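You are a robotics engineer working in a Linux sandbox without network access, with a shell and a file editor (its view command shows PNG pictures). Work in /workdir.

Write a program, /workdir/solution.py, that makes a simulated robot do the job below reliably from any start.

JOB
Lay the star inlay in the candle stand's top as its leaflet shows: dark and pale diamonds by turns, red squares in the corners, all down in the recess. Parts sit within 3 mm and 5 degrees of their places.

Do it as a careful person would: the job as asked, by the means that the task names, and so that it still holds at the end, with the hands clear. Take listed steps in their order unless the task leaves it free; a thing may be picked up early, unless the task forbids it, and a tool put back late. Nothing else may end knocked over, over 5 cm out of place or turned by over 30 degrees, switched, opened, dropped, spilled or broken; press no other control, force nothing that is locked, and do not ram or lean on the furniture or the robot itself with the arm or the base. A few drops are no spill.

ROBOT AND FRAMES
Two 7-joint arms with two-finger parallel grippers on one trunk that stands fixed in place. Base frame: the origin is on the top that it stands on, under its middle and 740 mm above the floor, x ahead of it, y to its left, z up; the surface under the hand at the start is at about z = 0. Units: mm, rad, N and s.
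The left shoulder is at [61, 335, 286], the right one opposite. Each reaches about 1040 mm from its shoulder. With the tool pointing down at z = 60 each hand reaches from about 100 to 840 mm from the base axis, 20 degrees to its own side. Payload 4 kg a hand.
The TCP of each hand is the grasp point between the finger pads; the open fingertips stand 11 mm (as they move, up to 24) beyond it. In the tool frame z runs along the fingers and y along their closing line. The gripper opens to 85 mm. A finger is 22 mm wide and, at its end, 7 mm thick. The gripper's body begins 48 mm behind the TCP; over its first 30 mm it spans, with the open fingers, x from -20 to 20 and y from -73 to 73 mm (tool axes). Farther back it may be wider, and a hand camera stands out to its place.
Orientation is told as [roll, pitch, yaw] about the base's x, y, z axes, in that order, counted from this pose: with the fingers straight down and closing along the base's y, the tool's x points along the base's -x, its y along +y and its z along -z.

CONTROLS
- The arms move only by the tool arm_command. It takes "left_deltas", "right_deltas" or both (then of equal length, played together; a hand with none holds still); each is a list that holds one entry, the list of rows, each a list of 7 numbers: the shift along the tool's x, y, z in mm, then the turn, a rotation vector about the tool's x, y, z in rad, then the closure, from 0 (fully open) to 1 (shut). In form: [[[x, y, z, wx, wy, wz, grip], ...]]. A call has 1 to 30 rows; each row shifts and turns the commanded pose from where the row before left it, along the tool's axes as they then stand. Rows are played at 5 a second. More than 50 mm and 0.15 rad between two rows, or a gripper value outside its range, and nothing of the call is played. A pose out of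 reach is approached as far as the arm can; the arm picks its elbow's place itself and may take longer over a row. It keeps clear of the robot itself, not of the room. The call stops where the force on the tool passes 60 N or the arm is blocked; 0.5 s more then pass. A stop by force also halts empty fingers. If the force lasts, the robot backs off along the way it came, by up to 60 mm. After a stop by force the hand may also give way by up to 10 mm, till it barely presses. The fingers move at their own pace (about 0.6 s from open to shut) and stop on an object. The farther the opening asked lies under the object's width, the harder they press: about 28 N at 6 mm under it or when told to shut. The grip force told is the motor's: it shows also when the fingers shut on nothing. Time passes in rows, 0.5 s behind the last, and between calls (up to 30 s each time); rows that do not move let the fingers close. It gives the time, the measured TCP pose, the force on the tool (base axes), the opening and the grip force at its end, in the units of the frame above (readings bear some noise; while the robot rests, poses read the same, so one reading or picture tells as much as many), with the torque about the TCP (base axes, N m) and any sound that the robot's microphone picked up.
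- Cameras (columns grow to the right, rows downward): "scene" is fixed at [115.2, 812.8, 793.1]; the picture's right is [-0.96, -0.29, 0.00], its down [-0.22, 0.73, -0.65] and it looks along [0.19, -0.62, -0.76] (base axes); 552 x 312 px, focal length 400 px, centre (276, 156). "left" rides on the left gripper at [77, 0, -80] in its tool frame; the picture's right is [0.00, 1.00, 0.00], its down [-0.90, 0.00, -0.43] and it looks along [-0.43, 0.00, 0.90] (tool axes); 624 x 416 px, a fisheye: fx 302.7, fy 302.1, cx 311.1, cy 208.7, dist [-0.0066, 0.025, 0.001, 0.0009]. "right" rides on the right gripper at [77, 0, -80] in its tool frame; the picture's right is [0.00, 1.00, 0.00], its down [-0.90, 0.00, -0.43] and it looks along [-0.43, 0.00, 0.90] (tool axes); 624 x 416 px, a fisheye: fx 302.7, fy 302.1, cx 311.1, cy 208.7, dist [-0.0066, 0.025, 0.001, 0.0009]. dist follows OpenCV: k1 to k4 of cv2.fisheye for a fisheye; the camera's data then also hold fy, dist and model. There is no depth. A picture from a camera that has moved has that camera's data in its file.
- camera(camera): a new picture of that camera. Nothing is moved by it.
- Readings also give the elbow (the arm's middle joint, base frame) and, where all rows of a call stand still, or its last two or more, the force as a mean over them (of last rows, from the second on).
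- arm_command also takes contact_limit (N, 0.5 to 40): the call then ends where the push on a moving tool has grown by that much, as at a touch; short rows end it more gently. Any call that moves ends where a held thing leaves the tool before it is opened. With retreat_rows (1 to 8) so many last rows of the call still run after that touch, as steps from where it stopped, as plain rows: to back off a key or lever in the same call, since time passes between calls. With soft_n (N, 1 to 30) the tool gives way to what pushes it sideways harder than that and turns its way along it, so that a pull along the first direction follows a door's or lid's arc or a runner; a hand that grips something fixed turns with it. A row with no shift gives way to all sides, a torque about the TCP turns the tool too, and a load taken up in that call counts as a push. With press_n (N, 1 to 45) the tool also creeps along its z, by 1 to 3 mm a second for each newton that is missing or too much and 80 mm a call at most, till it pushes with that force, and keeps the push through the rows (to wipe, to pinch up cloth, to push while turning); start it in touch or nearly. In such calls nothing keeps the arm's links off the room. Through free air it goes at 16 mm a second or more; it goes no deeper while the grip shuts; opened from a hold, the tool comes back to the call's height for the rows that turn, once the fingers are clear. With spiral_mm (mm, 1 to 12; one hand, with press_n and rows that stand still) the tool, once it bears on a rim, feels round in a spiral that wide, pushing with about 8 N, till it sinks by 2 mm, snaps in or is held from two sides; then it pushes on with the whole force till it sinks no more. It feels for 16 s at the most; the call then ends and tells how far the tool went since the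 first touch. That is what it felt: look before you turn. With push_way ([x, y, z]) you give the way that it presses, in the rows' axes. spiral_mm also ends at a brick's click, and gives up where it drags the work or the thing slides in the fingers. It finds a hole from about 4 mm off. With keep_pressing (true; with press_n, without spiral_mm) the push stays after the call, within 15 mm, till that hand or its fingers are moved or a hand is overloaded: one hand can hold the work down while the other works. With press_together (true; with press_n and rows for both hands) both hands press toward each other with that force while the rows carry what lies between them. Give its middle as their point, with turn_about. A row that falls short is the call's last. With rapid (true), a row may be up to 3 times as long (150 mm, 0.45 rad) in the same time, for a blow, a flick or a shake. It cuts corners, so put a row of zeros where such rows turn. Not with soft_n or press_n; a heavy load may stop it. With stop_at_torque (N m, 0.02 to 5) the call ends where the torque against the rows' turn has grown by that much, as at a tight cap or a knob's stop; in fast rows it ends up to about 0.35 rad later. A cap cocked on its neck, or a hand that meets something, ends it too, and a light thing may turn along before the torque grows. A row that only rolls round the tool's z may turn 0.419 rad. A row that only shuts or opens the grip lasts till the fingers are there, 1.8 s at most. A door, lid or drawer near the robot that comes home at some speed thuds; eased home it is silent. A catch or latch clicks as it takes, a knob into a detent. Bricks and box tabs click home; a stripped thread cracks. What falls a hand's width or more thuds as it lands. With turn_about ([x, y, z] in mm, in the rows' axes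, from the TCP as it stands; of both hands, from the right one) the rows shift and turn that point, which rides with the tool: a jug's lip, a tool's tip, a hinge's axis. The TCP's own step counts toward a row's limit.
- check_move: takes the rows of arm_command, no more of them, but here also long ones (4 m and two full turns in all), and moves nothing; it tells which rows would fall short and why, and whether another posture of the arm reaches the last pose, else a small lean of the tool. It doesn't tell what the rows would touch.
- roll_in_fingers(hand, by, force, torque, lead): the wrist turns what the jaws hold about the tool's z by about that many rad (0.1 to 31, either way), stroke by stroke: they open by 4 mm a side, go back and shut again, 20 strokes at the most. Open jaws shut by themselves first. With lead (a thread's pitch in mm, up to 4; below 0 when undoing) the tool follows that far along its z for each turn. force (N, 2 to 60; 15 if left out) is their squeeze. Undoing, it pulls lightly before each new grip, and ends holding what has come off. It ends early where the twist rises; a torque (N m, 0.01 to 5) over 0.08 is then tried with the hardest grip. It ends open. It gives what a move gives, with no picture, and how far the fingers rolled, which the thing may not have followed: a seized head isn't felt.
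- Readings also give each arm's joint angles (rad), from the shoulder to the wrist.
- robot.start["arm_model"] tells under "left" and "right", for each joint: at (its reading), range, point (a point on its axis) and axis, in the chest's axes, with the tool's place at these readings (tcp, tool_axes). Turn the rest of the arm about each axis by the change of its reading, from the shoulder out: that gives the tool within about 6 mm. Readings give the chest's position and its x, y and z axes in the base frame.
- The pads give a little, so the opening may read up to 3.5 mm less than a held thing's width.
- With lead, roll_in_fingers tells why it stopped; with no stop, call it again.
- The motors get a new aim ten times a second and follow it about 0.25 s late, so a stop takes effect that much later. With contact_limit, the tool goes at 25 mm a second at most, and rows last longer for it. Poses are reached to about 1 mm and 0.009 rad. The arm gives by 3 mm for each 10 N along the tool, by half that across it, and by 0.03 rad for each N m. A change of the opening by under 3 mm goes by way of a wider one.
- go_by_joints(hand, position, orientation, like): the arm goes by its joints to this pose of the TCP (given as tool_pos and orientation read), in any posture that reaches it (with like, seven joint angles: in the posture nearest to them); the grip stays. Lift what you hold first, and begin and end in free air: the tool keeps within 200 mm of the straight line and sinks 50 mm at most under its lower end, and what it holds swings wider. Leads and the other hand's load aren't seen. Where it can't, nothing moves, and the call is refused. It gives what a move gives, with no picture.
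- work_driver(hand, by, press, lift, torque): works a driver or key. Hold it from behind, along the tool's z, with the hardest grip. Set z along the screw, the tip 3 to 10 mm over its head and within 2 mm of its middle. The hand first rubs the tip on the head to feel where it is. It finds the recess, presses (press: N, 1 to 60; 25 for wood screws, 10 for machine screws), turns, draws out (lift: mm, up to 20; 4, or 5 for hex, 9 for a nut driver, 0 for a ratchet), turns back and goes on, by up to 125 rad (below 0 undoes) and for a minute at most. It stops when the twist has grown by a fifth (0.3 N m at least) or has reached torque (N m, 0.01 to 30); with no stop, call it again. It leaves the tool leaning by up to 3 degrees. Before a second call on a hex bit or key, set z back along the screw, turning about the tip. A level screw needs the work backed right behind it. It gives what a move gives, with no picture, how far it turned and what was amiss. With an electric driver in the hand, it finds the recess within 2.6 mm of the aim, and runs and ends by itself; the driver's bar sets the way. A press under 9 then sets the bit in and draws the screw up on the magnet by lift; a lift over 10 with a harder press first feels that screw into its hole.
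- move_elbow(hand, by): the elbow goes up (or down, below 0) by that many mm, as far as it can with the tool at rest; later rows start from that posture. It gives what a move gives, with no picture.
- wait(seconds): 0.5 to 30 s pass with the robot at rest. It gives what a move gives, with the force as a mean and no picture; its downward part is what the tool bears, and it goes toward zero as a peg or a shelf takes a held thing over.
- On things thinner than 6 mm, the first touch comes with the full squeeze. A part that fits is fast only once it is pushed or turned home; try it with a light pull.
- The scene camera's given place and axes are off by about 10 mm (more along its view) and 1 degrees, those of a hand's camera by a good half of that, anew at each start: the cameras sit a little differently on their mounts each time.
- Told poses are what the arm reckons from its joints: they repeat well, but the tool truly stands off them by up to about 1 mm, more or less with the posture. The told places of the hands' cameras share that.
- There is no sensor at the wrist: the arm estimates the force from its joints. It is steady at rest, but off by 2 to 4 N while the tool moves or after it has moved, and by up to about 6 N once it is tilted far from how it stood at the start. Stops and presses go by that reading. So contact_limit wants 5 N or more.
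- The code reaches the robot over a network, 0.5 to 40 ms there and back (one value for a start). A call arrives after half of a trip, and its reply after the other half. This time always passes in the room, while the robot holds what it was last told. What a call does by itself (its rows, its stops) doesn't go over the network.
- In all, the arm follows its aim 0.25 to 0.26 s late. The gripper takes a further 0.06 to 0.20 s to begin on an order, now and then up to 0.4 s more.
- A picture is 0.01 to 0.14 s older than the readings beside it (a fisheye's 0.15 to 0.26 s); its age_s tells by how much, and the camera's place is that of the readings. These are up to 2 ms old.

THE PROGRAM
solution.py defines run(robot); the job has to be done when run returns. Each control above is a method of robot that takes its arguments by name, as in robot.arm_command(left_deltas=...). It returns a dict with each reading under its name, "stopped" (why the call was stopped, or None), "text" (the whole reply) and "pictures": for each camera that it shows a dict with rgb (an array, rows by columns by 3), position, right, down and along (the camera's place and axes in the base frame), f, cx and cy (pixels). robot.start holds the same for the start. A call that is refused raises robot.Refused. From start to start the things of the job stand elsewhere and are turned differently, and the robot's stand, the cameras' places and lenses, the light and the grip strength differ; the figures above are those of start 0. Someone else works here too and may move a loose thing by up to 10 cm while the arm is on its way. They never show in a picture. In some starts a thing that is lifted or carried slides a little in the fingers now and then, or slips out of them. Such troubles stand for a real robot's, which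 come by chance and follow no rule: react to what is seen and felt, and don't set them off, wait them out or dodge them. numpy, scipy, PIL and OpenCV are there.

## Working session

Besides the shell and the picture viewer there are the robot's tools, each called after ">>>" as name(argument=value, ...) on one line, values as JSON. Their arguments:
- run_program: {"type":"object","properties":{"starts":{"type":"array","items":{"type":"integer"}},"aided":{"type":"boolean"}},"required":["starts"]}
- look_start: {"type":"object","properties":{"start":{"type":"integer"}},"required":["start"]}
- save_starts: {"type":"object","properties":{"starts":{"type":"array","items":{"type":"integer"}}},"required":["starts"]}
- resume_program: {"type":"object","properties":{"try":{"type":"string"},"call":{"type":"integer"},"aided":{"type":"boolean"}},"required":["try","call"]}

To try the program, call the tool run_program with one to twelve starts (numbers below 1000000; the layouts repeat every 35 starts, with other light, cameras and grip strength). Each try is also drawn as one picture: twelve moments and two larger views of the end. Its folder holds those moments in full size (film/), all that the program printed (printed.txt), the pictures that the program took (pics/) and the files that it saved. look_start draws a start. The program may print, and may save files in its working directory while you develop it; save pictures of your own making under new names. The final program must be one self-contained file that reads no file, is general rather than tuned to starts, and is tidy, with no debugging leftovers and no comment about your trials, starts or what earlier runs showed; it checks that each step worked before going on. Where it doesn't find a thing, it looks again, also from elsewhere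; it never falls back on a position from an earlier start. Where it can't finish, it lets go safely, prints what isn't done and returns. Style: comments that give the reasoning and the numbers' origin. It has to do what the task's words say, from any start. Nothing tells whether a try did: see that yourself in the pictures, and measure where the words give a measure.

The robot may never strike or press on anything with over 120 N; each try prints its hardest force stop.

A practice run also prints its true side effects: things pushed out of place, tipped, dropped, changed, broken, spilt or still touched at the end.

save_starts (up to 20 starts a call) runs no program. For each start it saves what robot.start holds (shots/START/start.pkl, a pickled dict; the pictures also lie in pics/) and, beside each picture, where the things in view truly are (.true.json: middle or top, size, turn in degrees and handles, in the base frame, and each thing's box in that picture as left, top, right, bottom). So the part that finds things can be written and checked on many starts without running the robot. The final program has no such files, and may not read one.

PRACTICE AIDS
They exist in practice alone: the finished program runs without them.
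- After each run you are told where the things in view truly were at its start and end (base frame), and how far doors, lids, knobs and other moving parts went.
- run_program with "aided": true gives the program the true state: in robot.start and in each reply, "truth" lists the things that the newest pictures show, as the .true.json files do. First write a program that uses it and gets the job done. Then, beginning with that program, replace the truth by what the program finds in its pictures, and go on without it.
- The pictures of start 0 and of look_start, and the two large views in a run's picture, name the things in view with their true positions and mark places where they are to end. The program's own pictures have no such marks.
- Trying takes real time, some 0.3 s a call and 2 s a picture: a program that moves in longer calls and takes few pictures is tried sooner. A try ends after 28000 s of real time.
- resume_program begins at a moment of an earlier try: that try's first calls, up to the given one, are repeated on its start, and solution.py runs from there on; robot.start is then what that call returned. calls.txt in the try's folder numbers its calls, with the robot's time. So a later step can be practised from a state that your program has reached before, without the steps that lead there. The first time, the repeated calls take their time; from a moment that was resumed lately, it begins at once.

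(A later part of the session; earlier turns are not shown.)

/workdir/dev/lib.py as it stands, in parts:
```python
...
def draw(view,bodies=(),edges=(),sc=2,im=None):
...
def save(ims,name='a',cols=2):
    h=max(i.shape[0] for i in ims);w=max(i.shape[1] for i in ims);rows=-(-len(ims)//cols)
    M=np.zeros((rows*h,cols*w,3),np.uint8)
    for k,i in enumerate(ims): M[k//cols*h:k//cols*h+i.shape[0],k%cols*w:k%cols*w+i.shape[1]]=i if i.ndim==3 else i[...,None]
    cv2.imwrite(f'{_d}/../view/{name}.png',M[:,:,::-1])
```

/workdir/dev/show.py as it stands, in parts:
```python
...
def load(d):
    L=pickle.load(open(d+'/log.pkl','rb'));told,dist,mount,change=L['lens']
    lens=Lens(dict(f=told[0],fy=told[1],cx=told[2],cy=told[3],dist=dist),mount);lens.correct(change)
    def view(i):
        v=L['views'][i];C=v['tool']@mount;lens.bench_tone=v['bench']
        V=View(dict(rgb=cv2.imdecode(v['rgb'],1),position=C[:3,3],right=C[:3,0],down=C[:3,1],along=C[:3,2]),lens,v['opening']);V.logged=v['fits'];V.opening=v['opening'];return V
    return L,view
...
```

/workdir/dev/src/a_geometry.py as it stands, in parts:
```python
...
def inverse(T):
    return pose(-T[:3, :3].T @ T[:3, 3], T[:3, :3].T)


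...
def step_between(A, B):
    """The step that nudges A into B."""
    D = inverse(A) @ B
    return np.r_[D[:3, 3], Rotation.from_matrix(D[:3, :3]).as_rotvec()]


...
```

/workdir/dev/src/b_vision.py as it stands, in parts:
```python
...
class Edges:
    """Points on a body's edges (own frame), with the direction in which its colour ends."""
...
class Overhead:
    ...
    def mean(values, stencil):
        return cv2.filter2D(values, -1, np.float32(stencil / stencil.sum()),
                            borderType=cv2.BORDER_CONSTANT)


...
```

```bash
cd /workdir && ls runs/015_start13 && cat > dev/t18.py <<'E'
from lib import *
np.set_printoptions(suppress=True,precision=2,linewidth=200)
rows=pickle.load(open('runs/015_start13/rows.pkl','rb'))
for i,(aim,P,V,top,q,K) in enumerate(rows):
    r=lambda A,B: np.r_[(B-A)[:3,3],1e3*step_between(A,B)[3:]]
    print(i,'read-aim',r(aim,P),'cam-aim',r(aim,V),'top',top[:3,3]-(341,493,24))
    if i%9==8:
        R=rows[i-8:i+1]
        print(' sd read-aim',np.std([r(a,P) for a,P,V,*_ in R],0),'cam-aim',np.std([r(a,V) for a,P,V,*_ in R],0),'cam-read',np.std([r(P,V) for a,P,V,*_ in R],0),'mean cam-read',np.mean([r(P,V) for a,P,V,*_ in R],0))
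        c=np.array([341,494,24,1.])
        for name,k in (('aim',0),('read',1),('cam',2)):
            print('  top by',name,np.std([(x[k]@inverse(x[2])@x[3])[:3,3] for x in R],0))
E
PYTHONPATH=dev:$PYTHONPATH python3 dev/t18.py
```

```text
calls.txt
film
film.png
log.pkl
log.txt
pics
printed.txt
rows.pkl
solution.py
0 read-aim [-0.   0.1  0.1 -0.  -2.  -1.8] cam-aim [-0.2   0.05 -0.05 -0.21 -0.67 -1.56] top [ 0.06  0.59 -0.04]
1 read-aim [-0.   0.   0.3 -0.  -2.  -1.8] cam-aim [-0.21 -0.06  0.26 -0.12 -0.76 -1.54] top [-0.03  0.56 -0.04]
2 read-aim [ 0.4  0.1  0.2 -0.  -2.  -1.8] cam-aim [ 0.1   0.05  0.15 -0.24 -0.67 -1.52] top [ 0.04  0.61 -0.  ]
3 read-aim [ 0.2 -0.1  0.  -0.  -2.  -1.8] cam-aim [ 0.   -0.15 -0.15 -0.28 -0.67 -1.54] top [ 0.04  0.55 -0.04]
4 read-aim [ 0.3 -0.2  0.2 -0.  -2.  -1.8] cam-aim [ 0.1  -0.25  0.15 -0.24 -0.67 -1.52] top [ 0.05  0.5  -0.03]
5 read-aim [ 0.09 -0.27  0.17 -0.   -2.   -1.8 ] cam-aim [-0.13 -0.33  0.02 -0.14 -0.67 -1.44] top [ 0.04  0.55 -0.03]
6 read-aim [-0.05  0.35  0.12 -0.   -2.   -1.8 ] cam-aim [-0.27  0.3  -0.03 -0.14 -0.67 -1.44] top [ 0.07  0.5  -0.03]
7 read-aim [-0.19  0.07 -0.12 -0.   -2.   -1.8 ] cam-aim [-0.41  0.01 -0.16 -0.14 -0.76 -1.44] top [-0.02  0.45 -0.07]
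8 read-aim [ 0.09  0.65  0.37 -0.   -0.   -1.8 ] cam-aim [-0.21  0.52  0.41 -0.42 -0.45 -1.35] top [ 0.19  0.48 -0.01]
 sd read-aim [0.17 0.27 0.14 0.   0.63 0.  ] cam-aim [0.16 0.25 0.18 0.09 0.09 0.06] cam-read [0.04 0.03 0.06 0.09 0.55 0.06] mean cam-read [-0.23 -0.06 -0.08 -0.21  1.11  0.31]
  top by aim [0.17 0.27 0.17]
  top by read [0.08 0.06 0.06]
  top by cam [0.06 0.05 0.02]
9 read-aim [-0.   -0.2   0.1   4.   -0.   -1.99] cam-aim [ 0.32 -0.11  0.16  1.83  0.55 -2.94] top [ 0.34 -0.17  0.22]
10 read-aim [ 0.1  -0.1   0.3   4.   -0.   -1.99] cam-aim [ 0.42 -0.11  0.36  1.85  0.51 -2.93] top [ 0.36 -0.18  0.24]
11 read-aim [ 0.2  -0.1   0.1   4.   -0.   -1.99] cam-aim [ 0.51 -0.02  0.17  1.83  0.36 -2.92] top [ 0.32 -0.17  0.17]
12 read-aim [ 0.2  -0.1  -0.2   4.   -0.   -1.99] cam-aim [ 0.51 -0.02 -0.13  1.83  0.36 -2.92] top [ 0.29 -0.14  0.27]
13 read-aim [ 0.4   0.    0.2   4.   -0.   -1.99] cam-aim [ 0.72 -0.01  0.16  1.83  0.48 -2.89] top [ 0.32 -0.19  0.19]
14 read-aim [-0.04 -0.59 -0.54  4.   -0.   -1.99] cam-aim [ 0.27 -0.4  -0.46  1.83  0.31 -2.92] top [ 0.31 -0.12  0.24]
15 read-aim [ 0.53 -0.43  0.05  4.   -0.   -1.99] cam-aim [ 0.46 -0.14  0.21  1.83  0.6  -2.94] top [ 0.3  -0.12  0.29]
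16 read-aim [-0.4   0.18  0.5   4.   -0.   -1.99] cam-aim [-0.46  0.89  0.55  1.72  0.71 -2.75] top [0.11 0.44 0.01]
17 read-aim [-0.1   0.23  0.    4.   -0.   -1.99] cam-aim [-0.09  0.53 -0.13  1.94  0.46 -2.86] top [0.08 0.   0.08]
 sd read-aim [0.26 0.25 0.28 0.   0.   0.  ] cam-aim [0.34 0.37 0.28 0.05 0.12 0.06] cam-read [0.17 0.21 0.08 0.05 0.12 0.06] mean cam-read [ 0.2   0.19  0.04 -2.17  0.48 -0.9 ]
  top by aim [0.26 0.23 0.32]
  top by read [0.12 0.07 0.08]
  top by cam [0.1  0.19 0.09]
18 read-aim [ 0.1 -0.3  0.   2.  -0.  -3.6] cam-aim [ 1.09 -0.08 -0.57  1.3   2.22 -3.47] top [-0.34  0.05 -0.33]
19 read-aim [ 0.1 -0.5  0.4  2.  -0.  -3.6] cam-aim [ 1.17  0.14  0.26  1.44  1.87 -3.71] top [-0.3   0.28 -0.08]
20 read-aim [ 0.4 -0.4  0.1  2.  -0.  -3.6] cam-aim [ 1.46  0.33 -0.05  1.3   1.94 -3.68] top [-0.23  0.37 -0.03]
21 read-aim [ 0.5 -0.3  0.4  2.  -0.  -3.6] cam-aim [ 1.56  0.33  0.26  1.3   1.89 -3.68] top [-0.27  0.31 -0.08]
22 read-aim [ 0.3 -0.4  0.1  2.  -0.  -3.6] cam-aim [ 1.36  0.23 -0.04  1.33  1.88 -3.74] top [-0.26  0.34 -0.02]
23 read-aim [-0.54  0.25 -0.29  2.   -0.   -3.6 ] cam-aim [ 0.42  0.36 -0.16  1.21  2.23 -3.76] top [-0.36  0.04  0.06]
24 read-aim [-0.1  -0.23 -0.19  2.   -0.   -3.6 ] cam-aim [ 0.64 -0.04 -0.57  1.    2.29 -3.91] top [-0.46  0.14 -0.09]
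25 read-aim [ 0.09 -0.46  0.31  2.   -0.   -3.6 ] cam-aim [ 1.06  0.04  0.03  1.42  2.31 -3.86] top [-0.3   0.13 -0.22]
26 read-aim [-0.73  0.35  0.13  2.   -0.   -3.6 ] cam-aim [ 0.53  0.46 -0.13  1.24  2.12 -3.66] top [-0.15  0.09  0.06]
 sd read-aim [0.39 0.29 0.23 0.   0.   0.  ] cam-aim [0.39 0.18 0.28 0.12 0.18 0.12] cam-read [0.13 0.24 0.18 0.12 0.18 0.12] mean cam-read [ 1.02  0.42 -0.21 -0.72  2.08 -0.11]
  top by aim [0.37 0.19 0.27]
  top by read [0.06 0.14 0.12]
  top by cam [0.08 0.13 0.12]
```

```bash
cd /workdir && grep -v '^$' runs/012_start2/printed.txt | grep -v -E "loose|  top True|find_top" | cut -c1-200 | sed -n '38,130p'
```

```text
 137.3 PLAN red (488.5 -120.0 13.1 y83.0 t0.0) slot 2 cost 1.2 tilt 10 open 52 q [ 0.72  0.86  0.    1.29 -0.18  0.9   1.08]
 139.8   via [[393.0, 13.0, 112.0], [490.0, -107.0, 85.0]]
 145.7 look 17 tool (489.5 -106.5 85.0 y83.1 t9.8) w 52.3
 152.0 look 18 tool (487.8 -115.8 29.1 y82.6 t9.8) w 41.3
 152.0   hold True moved [-0.22  1.14  0.  ] yaw -0.1 sup 0.98 n40 tell 36 at [ 0.5   0.05 17.06]
 153.8   picked 2 w 41.3 36.0
 159.9 look 19 tool (298.1 142.5 88.8 y0.1 t10.1) w 41.3
 159.9   unmoved 1.00
 163.4 look 20 tool (293.3 144.1 49.9 y0.2 t9.8) w 41.3
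 163.4   unmoved 0.97
 166.4   settled True [-0.04 -0.02  0.71] rot [ 1.88 -0.86  0.58] F [2.6, -0.8, 1.3]
 169.7 look 21 tool (298.3 142.4 107.1 y0.2 t9.6) w 47.2
 169.7   SLOT 2 True exp [ 0.57 -0.57] -0.0 col 1.0 | [ 0.62 -0.69 -0.  ] [-0.  -0.   0.2] s1.00 n24
 169.7 PLAN red (522.0 468.2 13.0 y26.5 t0.0) slot 1 cost 2.6 tilt 10 open 52 q [-0.27  0.57 -0.    1.93  0.07  0.48 -0.26]
 171.4   via [[337.0, 357.0, 114.0], [510.0, 462.0, 85.0]]
 182.3 look 22 tool (509.3 461.3 85.1 y-153.5 t9.9) w 52.3
 188.9 look 23 tool (517.5 466.2 30.0 y-153.0 t9.9) w 41.7
 188.9   hold True moved [ 0.24 -0.18  0.05] yaw -0.1 sup 0.91 n39 tell 36 at [ 1.6  -0.34 17.49]
 190.7   picked 1 w 41.7 35.4
 190.7   via [[404.0, 446.0, 108.0], [299.0, 245.0, 89.0]]
 202.1 look 24 tool (299.2 245.4 88.7 y0.4 t9.7) w 41.7
 202.1   unmoved 1.00
 205.7 look 25 tool (294.5 243.4 50.2 y-0.0 t9.9) w 41.7
 205.7   unmoved 0.81
 207.2   settled True [ 0.15  0.11 -0.  ] rot [ 1.5   1.78 -1.96] F [0.6, -1.2, 2.6]
 210.4 look 26 tool (300.3 245.3 107.2 y0.1 t9.8) w 47.2
 210.4   SLOT 1 True exp [ 0.57 -0.57] 0.0 col 1.0 | [ 0.81 -0.5   0.  ] [-0.  -0.  -0.3] s1.00 n18
 210.4 PLAN dark (303.2 -73.6 12.6 y18.6 t0.0) slot 4 cost 1.0 tilt 0 open 40 q [1.04 0.65 0.   1.73 0.   0.76 1.38]
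 219.0 look 27 tool (297.2 -78.5 84.2 y41.0 t0.2) w 40.2
 225.0 look 28 tool (298.3 -79.4 29.0 y41.5 t0.2) w 29.2
 225.0   hold True moved [-0.53  0.25  0.  ] yaw 0.1 sup 0.89 n42 tell 31 at [-8.   -0.04 16.42]
 226.8   picked 4 w 29.2 34.0
 231.1 look 29 tool (369.7 202.5 88.8 y44.4 t0.3) w 29.2
 231.1   unmoved 0.81
 234.6 look 30 tool (367.0 201.6 49.8 y44.4 t0.3) w 29.2
 234.6   unmoved 0.94
 237.6   settled True [-0.14  0.26  0.52] rot [ 2.25 -0.73  0.82] F [0.9, -0.2, 1.9]
 241.1 look 31 tool (369.0 203.3 107.2 y44.4 t0.3) w 34.7
 241.1   SLOT 4 True exp [ 0.78 -0.09] -0.2 col 1.0 | [0.44 0.32 0.  ] [ 0.  0. -1.] s0.83 n15
 241.1 PLAN dark (347.6 411.8 12.7 y96.2 t0.0) slot 7 cost 1.4 tilt 0 open 40 q [-0.31  0.39  0.    2.3  -0.    0.46  1.38]
 246.9 look 32 tool (343.3 418.5 84.4 y118.7 t0.2) w 40.2
 252.7 look 33 tool (342.6 417.9 28.8 y119.2 t0.2) w 29.2
 252.7   hold True moved [-0.31  1.   -0.03] yaw 1.1 sup 0.94 n45 tell 33 at [ 7.83  0.   16.7 ]
 254.5   picked 7 w 29.2 36.0
 260.1 look 34 tool (347.2 162.3 88.5 y133.6 t0.0) w 29.2
 260.1   unmoved 0.15
Looking again: the dark diamond has slid in the fingers.
 260.1 RECOVER
 260.1 INSPECT
 264.6 look 35 tool (336.0 189.0 132.5 y68.3 t6.0) w 29.2
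 269.4 look 36 tool (341.4 189.1 132.1 y139.6 t5.7) w 29.2
 275.4 look 37 tool (342.1 195.8 132.6 y-120.6 t5.7) w 29.2
 275.4   SLOT 0 True exp [-0.07  0.01] -0.2 col 0.9795918367346939 | [ 0.01 -0.11  0.  ] [-0.   0.  -0.3] s0.83 n25 | [-0.71 -0.05  0.71] [-1.1 -0.6 -0.4] s0.93 n28
 275.4   SLOT 1 True exp [ 0.44 -0.63] -0.2 col 1.0 | [ 0.74 -0.52  0.  ] [ 0.   0.  -0.5] s0.81 n34 | [ 0.93 -0.37  0.43] [-0.1  2.6 -0.6] s0.97 n35
 275.4   SLOT 2 True exp [ 0.96 -0.61] 0.3 col 1.0 | [ 0.82 -1.08 -0.  ] [0.  0.  0.3] s0.93 n39 | [ 0.65 -0.73  0.78] [ 2.3 -0.7  0.5] s0.97 n35
 275.4   SLOT 3 True exp [-0.66 -0.56] 0.1 col 1.0 | [-0.8  -0.68  0.  ] [ 0.  -0.   0.2] s0.88 n58 | [-0.81 -0.67  0.04] [ 0.3 -0.   0.3] s0.89 n59
 275.4   SLOT 4 True exp [0.41 0.33] -1.0 col 1.0 | [0.05 0.6  0.  ] [-0. -0.  0.] s0.83 n30 | [-0.03  0.57  0.47] [-0.5 -0.4  0.2] s0.83 n30
 275.4 PUT_ASIDE
 289.1 STOP stopped in row 14 (left hand): the force on the tool changed by as much as was asked; the commanded pose now lies on the row's line, as far along as the tool got (412.0 -23.3 32.9 y-158.5 
 292.0 look 38 tool (413.1 -23.0 84.6 y-158.5 t0.3) w 39.8
 292.0 SEEK
 292.0 SEEK
 292.0 PLAN dark (419.0 -20.6 12.7 y179.7 t0.0) slot 7 cost 1.2 tilt 0 open 40 q [ 0.78  0.7   0.    1.63  0.    0.82 -1.17]
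 295.5 look 39 tool (411.5 -24.6 84.8 y-158.0 t0.3) w 39.8
 301.3 look 40 tool (411.1 -23.8 29.1 y-157.5 t0.2) w 29.2
 301.3   hold True moved [ 1.33  0.19 -0.02] yaw 0.4 sup 0.82 n40 tell 35 at [ 9.06 -0.06 16.86]
 303.1   picked 7 w 29.2 36.4
 309.6 look 41 tool (346.4 163.5 89.2 y134.4 t0.2) w 29.2
 309.6   unmoved 0.26
Looking again: the dark diamond has slid in the fingers.
 309.6 RECOVER
 309.6 INSPECT
 314.2 look 42 tool (336.8 189.3 132.8 y68.6 t5.9) w 29.2
 319.0 look 43 tool (342.2 188.5 131.8 y139.7 t5.6) w 29.2
 324.9 look 44 tool (342.4 196.1 131.9 y-120.4 t5.8) w 29.2
 324.9   SLOT 0 True exp [ 0.01 -0.11] -0.3 col 1.0 | [0.06 0.01 0.  ] [-0.  -0.  -0.7] s0.83 n25 | [-0.14 -0.01  0.57] [-1.2  0.8 -0.7] s0.87 n26
 324.9   SLOT 1 True exp [ 0.74 -0.52] -0.5 col 1.0 | [ 0.67 -0.48  0.  ] [ 0.   0.  -0.3] s0.81 n29 | [ 0.96 -0.33  0.46] [-0.1  2.7 -0.5] s0.97 n35
 324.9   SLOT 2 True exp [ 0.82 -1.08] 0.3 col 1.0 | [ 0.74 -0.77  0.  ] [0.  0.  0.2] s0.75 n27 | [ 0.62 -0.76  0.72] [ 2.4 -0.7  0.4] s0.97 n35
 324.9   SLOT 3 True exp [-0.8  -0.68] 0.2 col 1.0 | [-0.76 -0.69  0.  ] [ 0.  -0.   0.2] s0.89 n59 | [-0.77 -0.68  0.1 ] [0.5 0.1 0.2] s0.92 n61
 324.9   SLOT 4 True exp [0.05 0.6 ] 0.0 col 1.0 | [0.03 0.63 0.  ] [-0.  -0.   0.1] s0.94 n32 | [0.01 0.55 0.52] [ 0.  -0.3  0.2] s0.94 n32
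 324.9 PUT_ASIDE
 324.9   via [[351.0, 85.0, 132.0], [411.0, -79.0, 85.0]]
 336.3 TROUBLE the left arm was stopped: stopped (left hand): the held thing left the tool; the commanded pose is now the measured one (410.6 -79.4 84.6 y172.2 t0.5)
Looking again: the left arm was stopped: stopped (left hand): the held thing left the tool; the commanded pose is now the measured one.
 336.3 RECOVER
 337.4 INSPECT
 338.8   via [[351.0, 87.0, 132.0], [343.0, 198.0, 132.0]]
 345.0 look 45 tool (342.8 197.0 132.1 y-120.2 t5.6) w 85.0
 349.8 look 46 tool (344.2 191.4 132.2 y168.3 t5.6) w 85.0
 355.7 look 47 tool (336.6 188.7 132.7 y68.6 t5.6) w 85.0
 355.7   SLOT 0 True exp [0.06 0.01] -0.7 col 1.0 | [ 0.15 -0.08  0.  ] [-0.   0.  -0.3] s1.00 n42 | [ 0.35 -0.08  0.01] [-0.   0.8 -0.3] s1.00 n42
 355.7   SLOT 1 True exp [ 0.67 -0.48] -0.3 col 1.0 | [ 0.69 -0.74 -0.  ] [ 0.   0.  -0.3] s0.75 n45 | [ 0.93 -0.56  0.32] [-0.2  2.3 -0.6] s0.92 n55
 355.7   SLOT 2 True exp [ 0.74 -0.77] 0.2 col 1.0 | [ 0.63 -0.83  0.  ] [0.  0.  0.2] s0.93 n50 | [ 0.55 -0.85  0.36] [1.7 0.5 0.3] s1.00 n54
```

```bash
cd /workdir && python3 dev/show.py runs/012_start2 33 34 40 41 -n 2 -s 3 -c 190,140,450,340; grep -v '^$' runs/012_start2/printed.txt | grep -v -E "  top True|find_top|SLOT" | cut -c1-200 | tail -32
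```

```text
 382.0 look 51 tool (381.8 454.6 230.7 y116.0 t0.1) w 85.0
 382.0   via [[232.0, 399.0, 292.0], [109.0, 449.0, 316.0]]
 391.3 look 52 tool (108.2 448.5 316.0 y-155.7 t0.1) w 85.0
 391.3   via [[225.0, 459.0, 347.0], [531.0, 305.0, 416.0]]
 399.4 look 53 tool (529.8 304.0 415.8 y158.9 t25.1) w 85.0
 399.4   loose p(535,-34,13) d(116,31,13) d(234,450,13) p(164,378,13) d(393,-90,13) p(197,-217,13) p(203,-39,13) p(304,19,13) p(411,495,13)
 399.4 PLAN dark (392.8 -90.3 12.9 y156.3 t0.0) slot 7 cost 1.3 tilt 0 open 40 q [ 0.91  0.75  0.    1.5  -0.    0.89 -0.89]
 402.9   via [[429.0, 90.0, 283.0], [385.0, -90.0, 85.0]]
 411.0 look 54 tool (384.3 -90.8 84.7 y178.7 t0.2) w 40.6
 411.0   loose p(535,-34,13) d(116,31,13) d(234,450,13) p(164,378,13) p(197,-217,13) p(203,-39,13) p(304,19,13) p(411,495,13)
Looking again: a dark diamond is no longer where it was.
 411.0 RECOVER
 412.3 INSPECT
 417.6 look 55 tool (341.9 196.4 132.5 y-120.4 t5.8) w 84.6
 422.4 look 56 tool (343.9 191.2 132.5 y168.1 t5.9) w 84.6
 428.3 look 57 tool (336.6 188.8 132.0 y68.5 t5.8) w 84.6
 428.3 SEEK
 436.6 look 58 tool (378.0 -71.7 225.2 y95.5 t25.1) w 84.6
 443.0 look 59 tool (468.1 27.2 209.6 y24.0 t17.2) w 84.6
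 447.8 look 60 tool (202.3 30.3 225.4 y9.2 t25.0) w 84.6
 447.8 SEEK
 455.0 look 61 tool (382.5 446.6 231.1 y102.2 t0.1) w 84.6
 461.2 look 62 tool (140.5 452.2 209.5 y178.6 t17.5) w 84.6
 468.5 look 63 tool (525.3 260.0 415.8 y150.5 t25.0) w 84.6
 468.5   loose p(535,-34,13) d(116,31,13) d(234,450,13) p(165,378,13) d(392,-87,13) p(199,-218,13) p(203,-39,13) p(304,19,13) p(411,495,13)
 468.5 PLAN dark (392.0 -86.9 13.0 y156.1 t0.0) slot 7 cost 1.3 tilt 0 open 40 q [ 0.91  0.75  0.    1.51 -0.    0.88 -0.88]
 472.0   via [[416.0, 71.0, 257.0], [384.0, -87.0, 85.0]]
 480.2 look 64 tool (383.8 -87.6 84.6 y178.6 t0.2) w 40.2
 480.2   loose p(535,-34,13) d(116,31,13) d(234,450,13) p(165,378,13) p(199,-218,13) p(203,-39,13) p(304,19,13) p(411,495,13)
Looking again: a dark diamond is no longer where it was.
Not laid: dark diamond, dark diamond, dark diamond, pale diamond, pale diamond, pale diamond, pale diamond.
END t=482 cpu=79 laid 5 views 65
```

View /workdir/view/a.png

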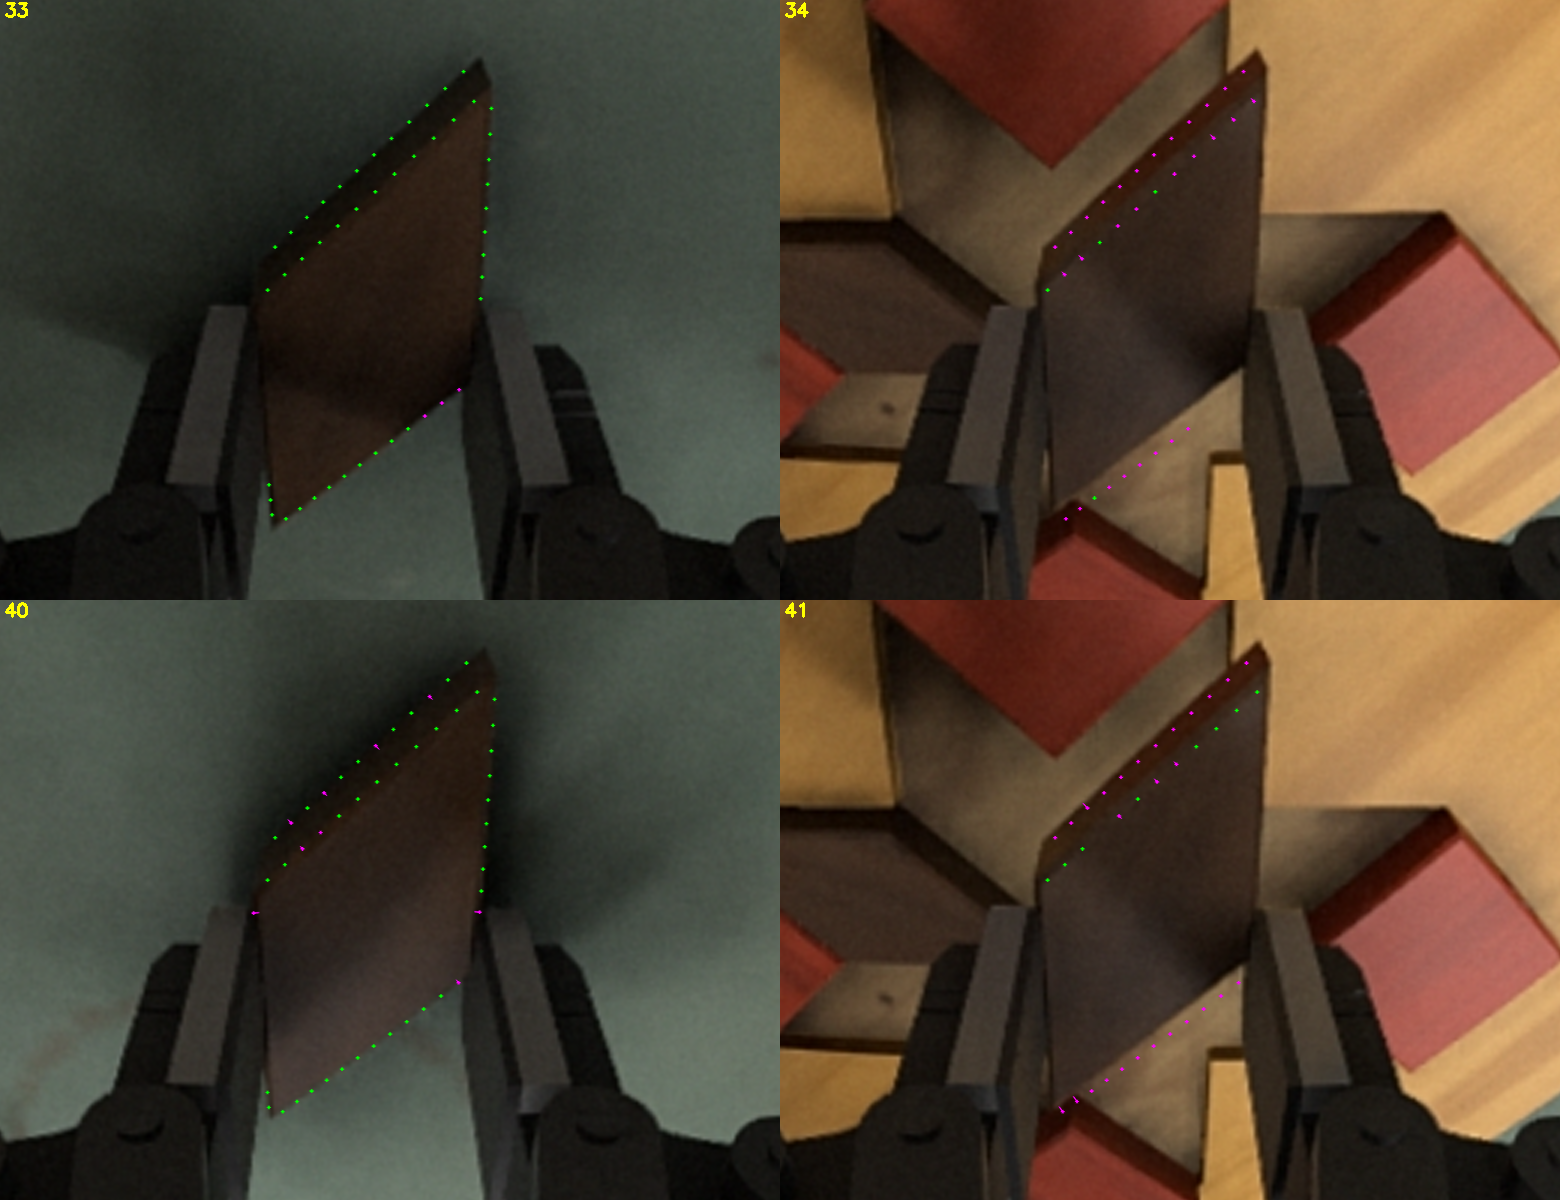

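```bash
cd /workdir && grep -v '^$' runs/012_start19/printed.txt | grep -v -E "  top True|find_top|SLOT [0-7] True|unmoved|look " | cut -c1-210 | tail -62; tail -3 runs/012_start19/calls.txt
```

```text
 507.1   SLOT 8 True exp [-1.33  0.25] -0.9 col 1.0 | [-0.9 -0.5  0. ] [ 0.  -0.  -0.2] s1.00 n31 | [-0.84 -0.73  0.54] [ 1.  -0.6 -0.4] s1.00 n36
 507.1   SLOT 9 True exp [-1.16 -0.19] 0.3 col 1.0 | [-1.09 -0.04  0.  ] [-0.  -0.  -0.3] s1.00 n36 | [-1.44  0.11  0.65] [-1.4 -0.2 -0.6] s1.00 n36
 507.1   SLOT 10 True exp [-0.59 -0.27] -0.7 col 1.0 | [-0.32 -0.33  0.  ] [ 0.  -0.  -0.6] s1.00 n19 | [-0.3  -0.27  0.26] [ 0.2  0.2 -0.7] s1.00 n24
 507.1   SLOT 11 False exp [ 0.27 -1.77] -0.4 col 1.0 | [-0.82 -2.07  0.  ] [ 0.  0. -1.] s0.60 n18 | [ 0.2  -1.38  2.3 ] [ 5.5 -2.9 -0.1] s1.00 n51
 507.1   SLOT 11 False exp [0. 0.] 0.0 col 1.0 | [-1.18 -1.83  0.  ] [ 0.   0.  -0.8] s0.71 n17 | [ 0.2  -1.38  2.31] [ 5.5 -2.9 -0.1] s1.00 n51
 507.1 PLAN pale (534.6 1.9 13.2 y112.2 t0.0) slot 11 cost 6.5 tilt -10 open 40 q [0.69 0.93 0.   1.11 0.14 1.21 0.82]
 515.1   via [[459.0, -9.0, 122.0], [534.0, -12.0, 88.0]]
 521.1   loose p(540,403,13)
Looking again: a pale diamond is no longer where it was.
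 521.1 RECOVER
 521.1 INSPECT
 522.8   via [[459.0, -9.0, 122.0], [338.0, 196.0, 131.0]]
 539.8   SLOT 5 False exp [1.72 0.68] 0.4 col 1.0 | [ 3.11  0.08 -0.  ] [-0.  -0.   0.4] s0.85 n34 | [3.05 0.45 0.68] [-0.3 -1.2  1. ] s0.84 n36
 539.8   SLOT 8 True exp [-0.9 -0.5] -0.2 col 1.0 | [-0.52 -0.48  0.  ] [ 0.   0.  -0.7] s0.98 n43 | [-0.23 -0.64  0.87] [-1.7  0.5 -0.8] s1.00 n47
 539.8   SLOT 9 True exp [-1.09 -0.04] -0.3 col 1.0 | [-0.85 -0.04  0.  ] [-0. -0. -1.] s0.87 n39 | [-1.27  0.29  0.71] [-1.9  0.4 -1.3] s1.00 n48
 539.8   SLOT 10 True exp [-0.32 -0.33] -0.6 col 1.0 | [-0.3  -0.29 -0.  ] [-0.   0.  -0.5] s1.00 n13 | [-0.3  -0.29 -0.02] [-0.1  0.2 -0.6] s1.00 n13
 539.8   SLOT 11 False exp [0. 0.] 0.0 col 1.0 | [-0.22 -0.54 -0.  ] [-0.   0.  -0.8] s0.44 n8 | [ 0.29 -1.3   2.29] [ 5.2 -2.9 -0.5] s0.97 n39
 539.8   fallen dark (325.3 232.2 37.0 y112.5 t0.0) -> (325.6 230.5 32.0 y112.4 t0.0) s0.86 n57
 539.8   SLOT 11 False exp [0. 0.] 0.0 col 1.0 | [-0.22 -0.54 -0.  ] [-0.   0.  -0.8] s0.44 n8 | [ 0.29 -1.3   2.29] [ 5.2 -2.9 -0.5] s0.97 n39
 539.8 SEEK
 539.8 SEEK
 539.8 PLAN pale (539.8 402.7 13.0 y47.2 t0.0) slot None cost 11.4 tilt -15 open 85 q [-0.56  0.66 -0.34  1.88 -0.04  0.5  -2.06]
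 547.5   via [[450.0, 381.0, 127.0], [528.0, 414.0, 75.0]]
 555.1   loose 
Looking again: a pale diamond is no longer where it was.
 555.1 RECOVER
 556.5 INSPECT
 557.2   via [[450.0, 378.0, 134.0], [342.0, 196.0, 131.0]]
 575.4   SLOT 5 False exp [-1.71 -0.06] -0.2 col 1.0 | [-1.63 -0.26  0.  ] [-0.  -0.  -0.2] s0.50 n6 | [-1.34 -0.48  1.22] [-0.4 -0.2 -0.3] s1.00 n24
 575.4   SLOT 8 True exp [-0.52 -0.48] -0.7 col 1.0 | [-0.54 -0.41  0.  ] [ 0.   0.  -0.6] s0.98 n42 | [-0.24 -0.53  0.95] [-2.9  0.4 -0.7] s1.00 n48
 575.4   SLOT 9 True exp [-0.85 -0.04] -1.0 col 1.0 | [-0.82  0.28  0.  ] [-0.  -0.  -1.3] s0.96 n52 | [-1.15  0.33  0.77] [-2.3  0.3 -1.2] s1.00 n54
 575.4   SLOT 10 True exp [-0.3  -0.29] -0.5 col 1.0 | [-0.34 -0.37  0.  ] [ 0.  -0.  -0.6] s1.00 n12 | [-0.34 -0.38  0.21] [ 0.3  0.3 -0.6] s1.00 n12
 575.4   SLOT 11 False exp [0. 0.] 0.0 col 1.0 | [-1.04 -1.66  0.  ] [ 0.  -0.  -1.1] s0.64 n9 | [ 0.24 -1.33  2.28] [ 4.9 -2.8 -0.1] s1.00 n39
 575.4   fallen dark (324.7 233.5 37.0 y112.5 t0.0) -> (325.6 230.1 32.0 y112.3 t0.0) s0.85 n51
 575.4   fallen pale (376.7 177.5 37.0 y157.5 t0.0) -> (375.6 179.6 33.9 y157.1 t7.0) s1.00 n72
 575.4 SEEK
 575.4 SEEK
Looking again: the hand can't get at the pale diamond.
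 575.4 RECOVER
 575.4 INSPECT
 594.2   SLOT 8 True exp [-0.54 -0.41] -0.6 col 1.0 | [-0.57 -0.5   0.  ] [ 0.  -0.  -0.7] s0.97 n29 | [-1.33 -0.2   1.15] [-3.3  0.3 -0.8] s1.00 n38
 594.2   SLOT 9 True exp [-0.82  0.28] -1.3 col 1.0 | [-0.88 -0.08  0.  ] [-0.  -0.  -0.9] s0.94 n32 | [-1.51  0.06  0.74] [-1.1 -0.2 -0.6] s1.00 n36
 594.2   SLOT 10 True exp [-0.34 -0.37] -0.6 col 1.0 | [-0.31 -0.31  0.  ] [-0.   0.  -0.5] s1.00 n13 | [-0.29 -0.25  0.21] [-0.4  0.6 -0.7] s1.00 n13
 594.2   SLOT 11 False exp [0. 0.] 0.0 col 1.0 | [-0.27 -0.64 -0.  ] [-0.   0.  -0.7] s0.39 n7 | [ 0.28 -1.34  2.29] [ 5.2 -2.9 -0.4] s1.00 n40
 594.2   fallen pale (380.3 180.5 37.0 y157.5 t0.0) -> (376.0 180.1 33.9 y156.8 t6.8) s0.98 n65
 594.2 SEEK
 594.2 SEEK
Looking again: the hand can't get at the pale diamond.
 594.2 RECOVER
 594.2 INSPECT
 613.5   SLOT 5 False exp [-1.15 -0.01] -0.5 col 1.0 | [-1.14 -0.03  0.  ] [-0.  -0.  -0.4] s0.50 n6 | [-1.01 -0.34  1.02] [-0.8 -0.6 -0.3] s1.00 n12
 613.5   SLOT 8 True exp [-0.57 -0.5 ] -0.7 col 1.0 | [-0.67 -0.51  0.  ] [ 0.  -0.  -0.4] s1.00 n30 | [-0.66 -0.79  0.93] [-0.2 -0.2 -0.3] s1.00 n30
 613.5   SLOT 9 True exp [-0.88 -0.08] -0.9 col 1.0 | [-0.86  0.21  0.  ] [-0.   0.  -1.2] s0.94 n50 | [-1.13  0.31  0.59] [-2.5  0.4 -1.1] s1.00 n54
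 613.5   SLOT 10 True exp [-0.31 -0.31] -0.5 col 1.0 | [-0.31 -0.29  0.  ] [ 0.  -0.  -0.6] s1.00 n22 | [-0.28 -0.24  0.34] [ 0.5  0.4 -0.8] s1.00 n22
 613.5   SLOT 11 False exp [0. 0.] 0.0 col 1.0 | [-1.21 -1.59  0.  ] [ 0. -0. -1.] s0.85 n17 | [ 0.34 -1.28  2.09] [ 5.3 -3.  -0.1] s0.98 n47
 613.5   fallen dark (325.1 233.6 37.0 y112.5 t0.0) -> (325.8 230.4 32.0 y112.2 t0.0) s0.88 n53
 613.5   fallen pale (377.1 177.6 37.0 y157.5 t0.0) -> (375.7 179.9 33.8 y157.0 t7.1) s0.99 n71
 613.5 SEEK
 613.5 SEEK
Looking again: the hand can't get at the pale diamond.
Not laid: pale diamond.
END t=614 cpu=85 laid 11 views 90
409 612.5 s go_by_joints
410 613.5 s arm_command
411 613.5 s camera
```

View /workdir/runs/012_start19/film.png

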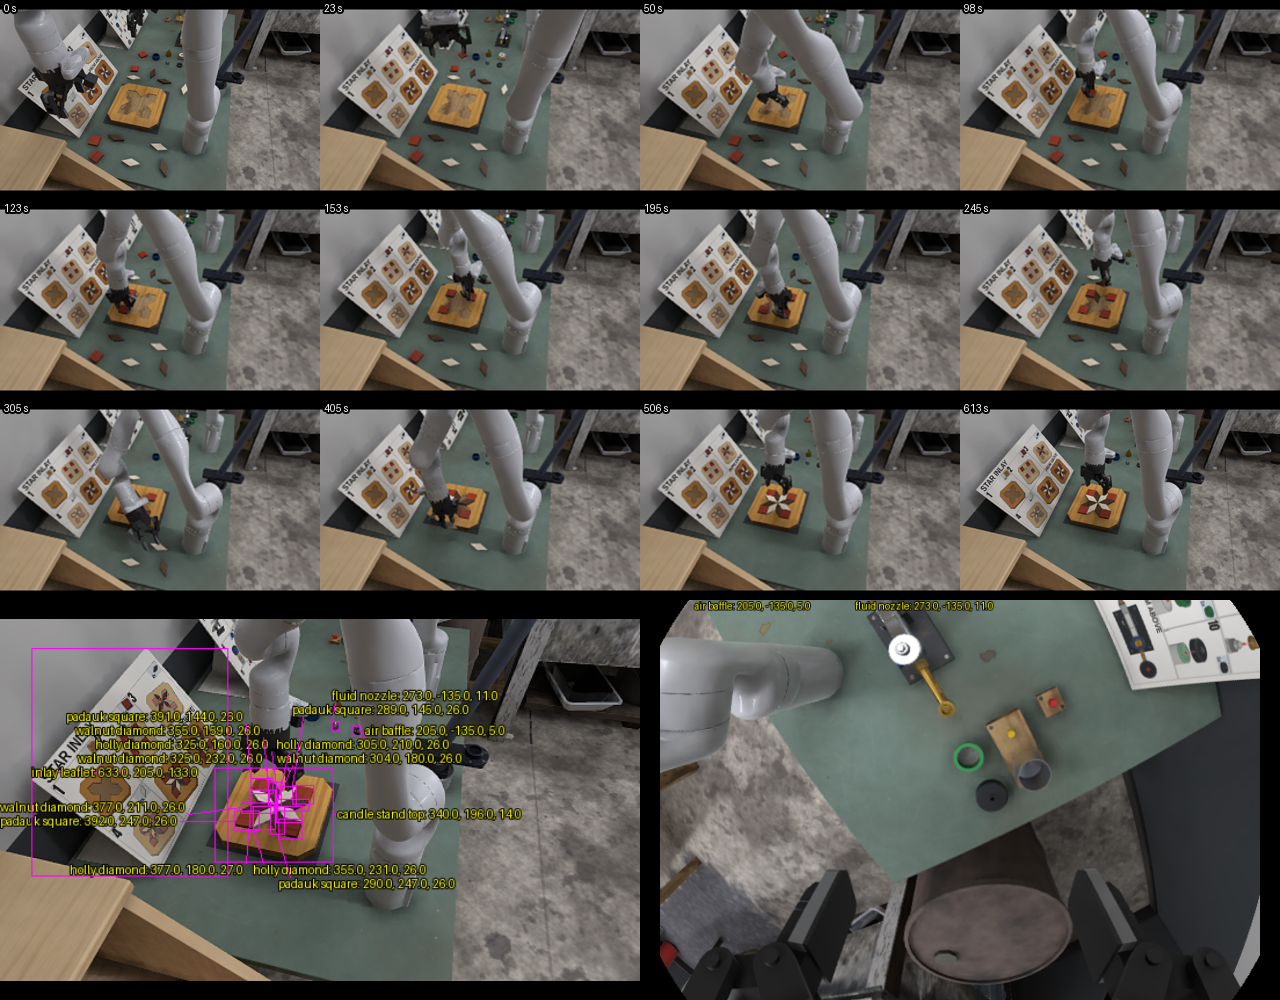

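```bash
cd /workdir && grep -E "^ *(521.1|555.1) look" runs/012_start19/printed.txt; grep -l "" runs/011*/printed.txt; cat dev/lib.py; python3 - <<'E'
import sys; sys.path.insert(0,'dev')
from show import *
L,v=load('runs/012_start2');M,w=load('runs/012_start19')
import re
ids=[int(re.search(r'look (\d+)',l).group(1)) for l in open('runs/012_start19/printed.txt') if re.match(r' *(521.1|555.1) look',l)]
ims=[]
for x in [v(54),v(58),v(59),v(63)]+[w(i) for i in ids]:
    ims.append(draw(x,edges=[(Edges(s,p,n),T) for s,p,n,T,sup in x.logged],sc=1))
save(ims,'a',3)
E
```

```text
 521.1 look 76 tool (534.5 -11.3 89.8 y89.9 t10.2) w 40.3
 555.1 look 80 tool (527.0 413.6 76.3 y-42.9 t14.9) w 85.1
runs/011_start2/printed.txt
runs/011_start4/printed.txt
import glob,os,json,pickle,sys,time
_d=os.path.dirname(os.path.abspath(__file__))
for _f in sorted(glob.glob(_d+'/src/*.py')):
    exec(compile(open(_f).read(),_f,'exec'))
np.set_printoptions(suppress=True,linewidth=200,precision=2)
KIND={'walnut diamond':'dark','holly diamond':'pale','padauk square':'red'}
def truth(s):
    th={}
    for c in ['scene','left','right']:
        for t in json.load(open(f'{_d}/../shots/{s}/pics/000_{c}.true.json'))['things']: th[(t['name'],tuple(t['centre']))]=t
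    th=list(th.values())
    top=[flat_pose(*t['centre'][:2],24,np.radians(t['yaw'])) for t in th if t['name']=='candle stand top'][0]
    return top,[(KIND[t['name']],flat_pose(*t['centre'][:2],13,np.radians(t['yaw']))) for t in th if t['name'] in KIND],th
def start(s): return pickle.load(open(f'{_d}/../shots/{s}/start.pkl','rb'))
def rd(st,h): return pose(st[h+'_tool_pos'],Rotation.from_euler('xyz',st[h+'_orientation']).as_matrix()@TOOL_DOWN)
def start_views(s):
    st=start(s);out={}
    for h in ['left','right']:
        p=st['pictures'][h];out[h]=View(p,Lens(p,inverse(rd(st,h))@told_camera_pose(p)),85)
    p=st['pictures']['scene'];out['scene']=View(p,Lens(p,np.eye(4)))
    return out
def draw(view,bodies=(),edges=(),sc=2,im=None):
    if im is None: im=cv2.resize(view.rgb.astype(np.uint8),None,fx=sc,fy=sc,interpolation=cv2.INTER_CUBIC)
    f=lambda u:np.int32(((u+.5)*sc-.5)*16)
    for shape,T,col in bodies:
        c=shape if isinstance(shape,np.ndarray) else shape.corners
        cv2.polylines(im,[f(view.project(carry(T,outline_points(c,8)[0])))],True,col,1,cv2.LINE_AA,4)
    for e,T in edges:
        if not len(e.points): continue
        at,ac=edge_pixels(view,e,T);fo,_,cl=find_edges(view,e,T,2)
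        for a,b,c in zip(at,fo,cl):
            ok=c>0 and length(a-b)<1
            cv2.circle(im,tuple(f(a)),20,(0,255,0) if ok else (255,0,255),-1,cv2.LINE_AA,4)
            if not ok and c>0: cv2.line(im,tuple(f(a)),tuple(f(b)),(255,0,255),1,cv2.LINE_AA,4)
    return im
def save(ims,name='a',cols=2):
    h=max(i.shape[0] for i in ims);w=max(i.shape[1] for i in ims);rows=-(-len(ims)//cols)
    M=np.zeros((rows*h,cols*w,3),np.uint8)
    for k,i in enumerate(ims): M[k//cols*h:k//cols*h+i.shape[0],k%cols*w:k%cols*w+i.shape[1]]=i if i.ndim==3 else i[...,None]
    cv2.imwrite(f'{_d}/../view/{name}.png',M[:,:,::-1])
```

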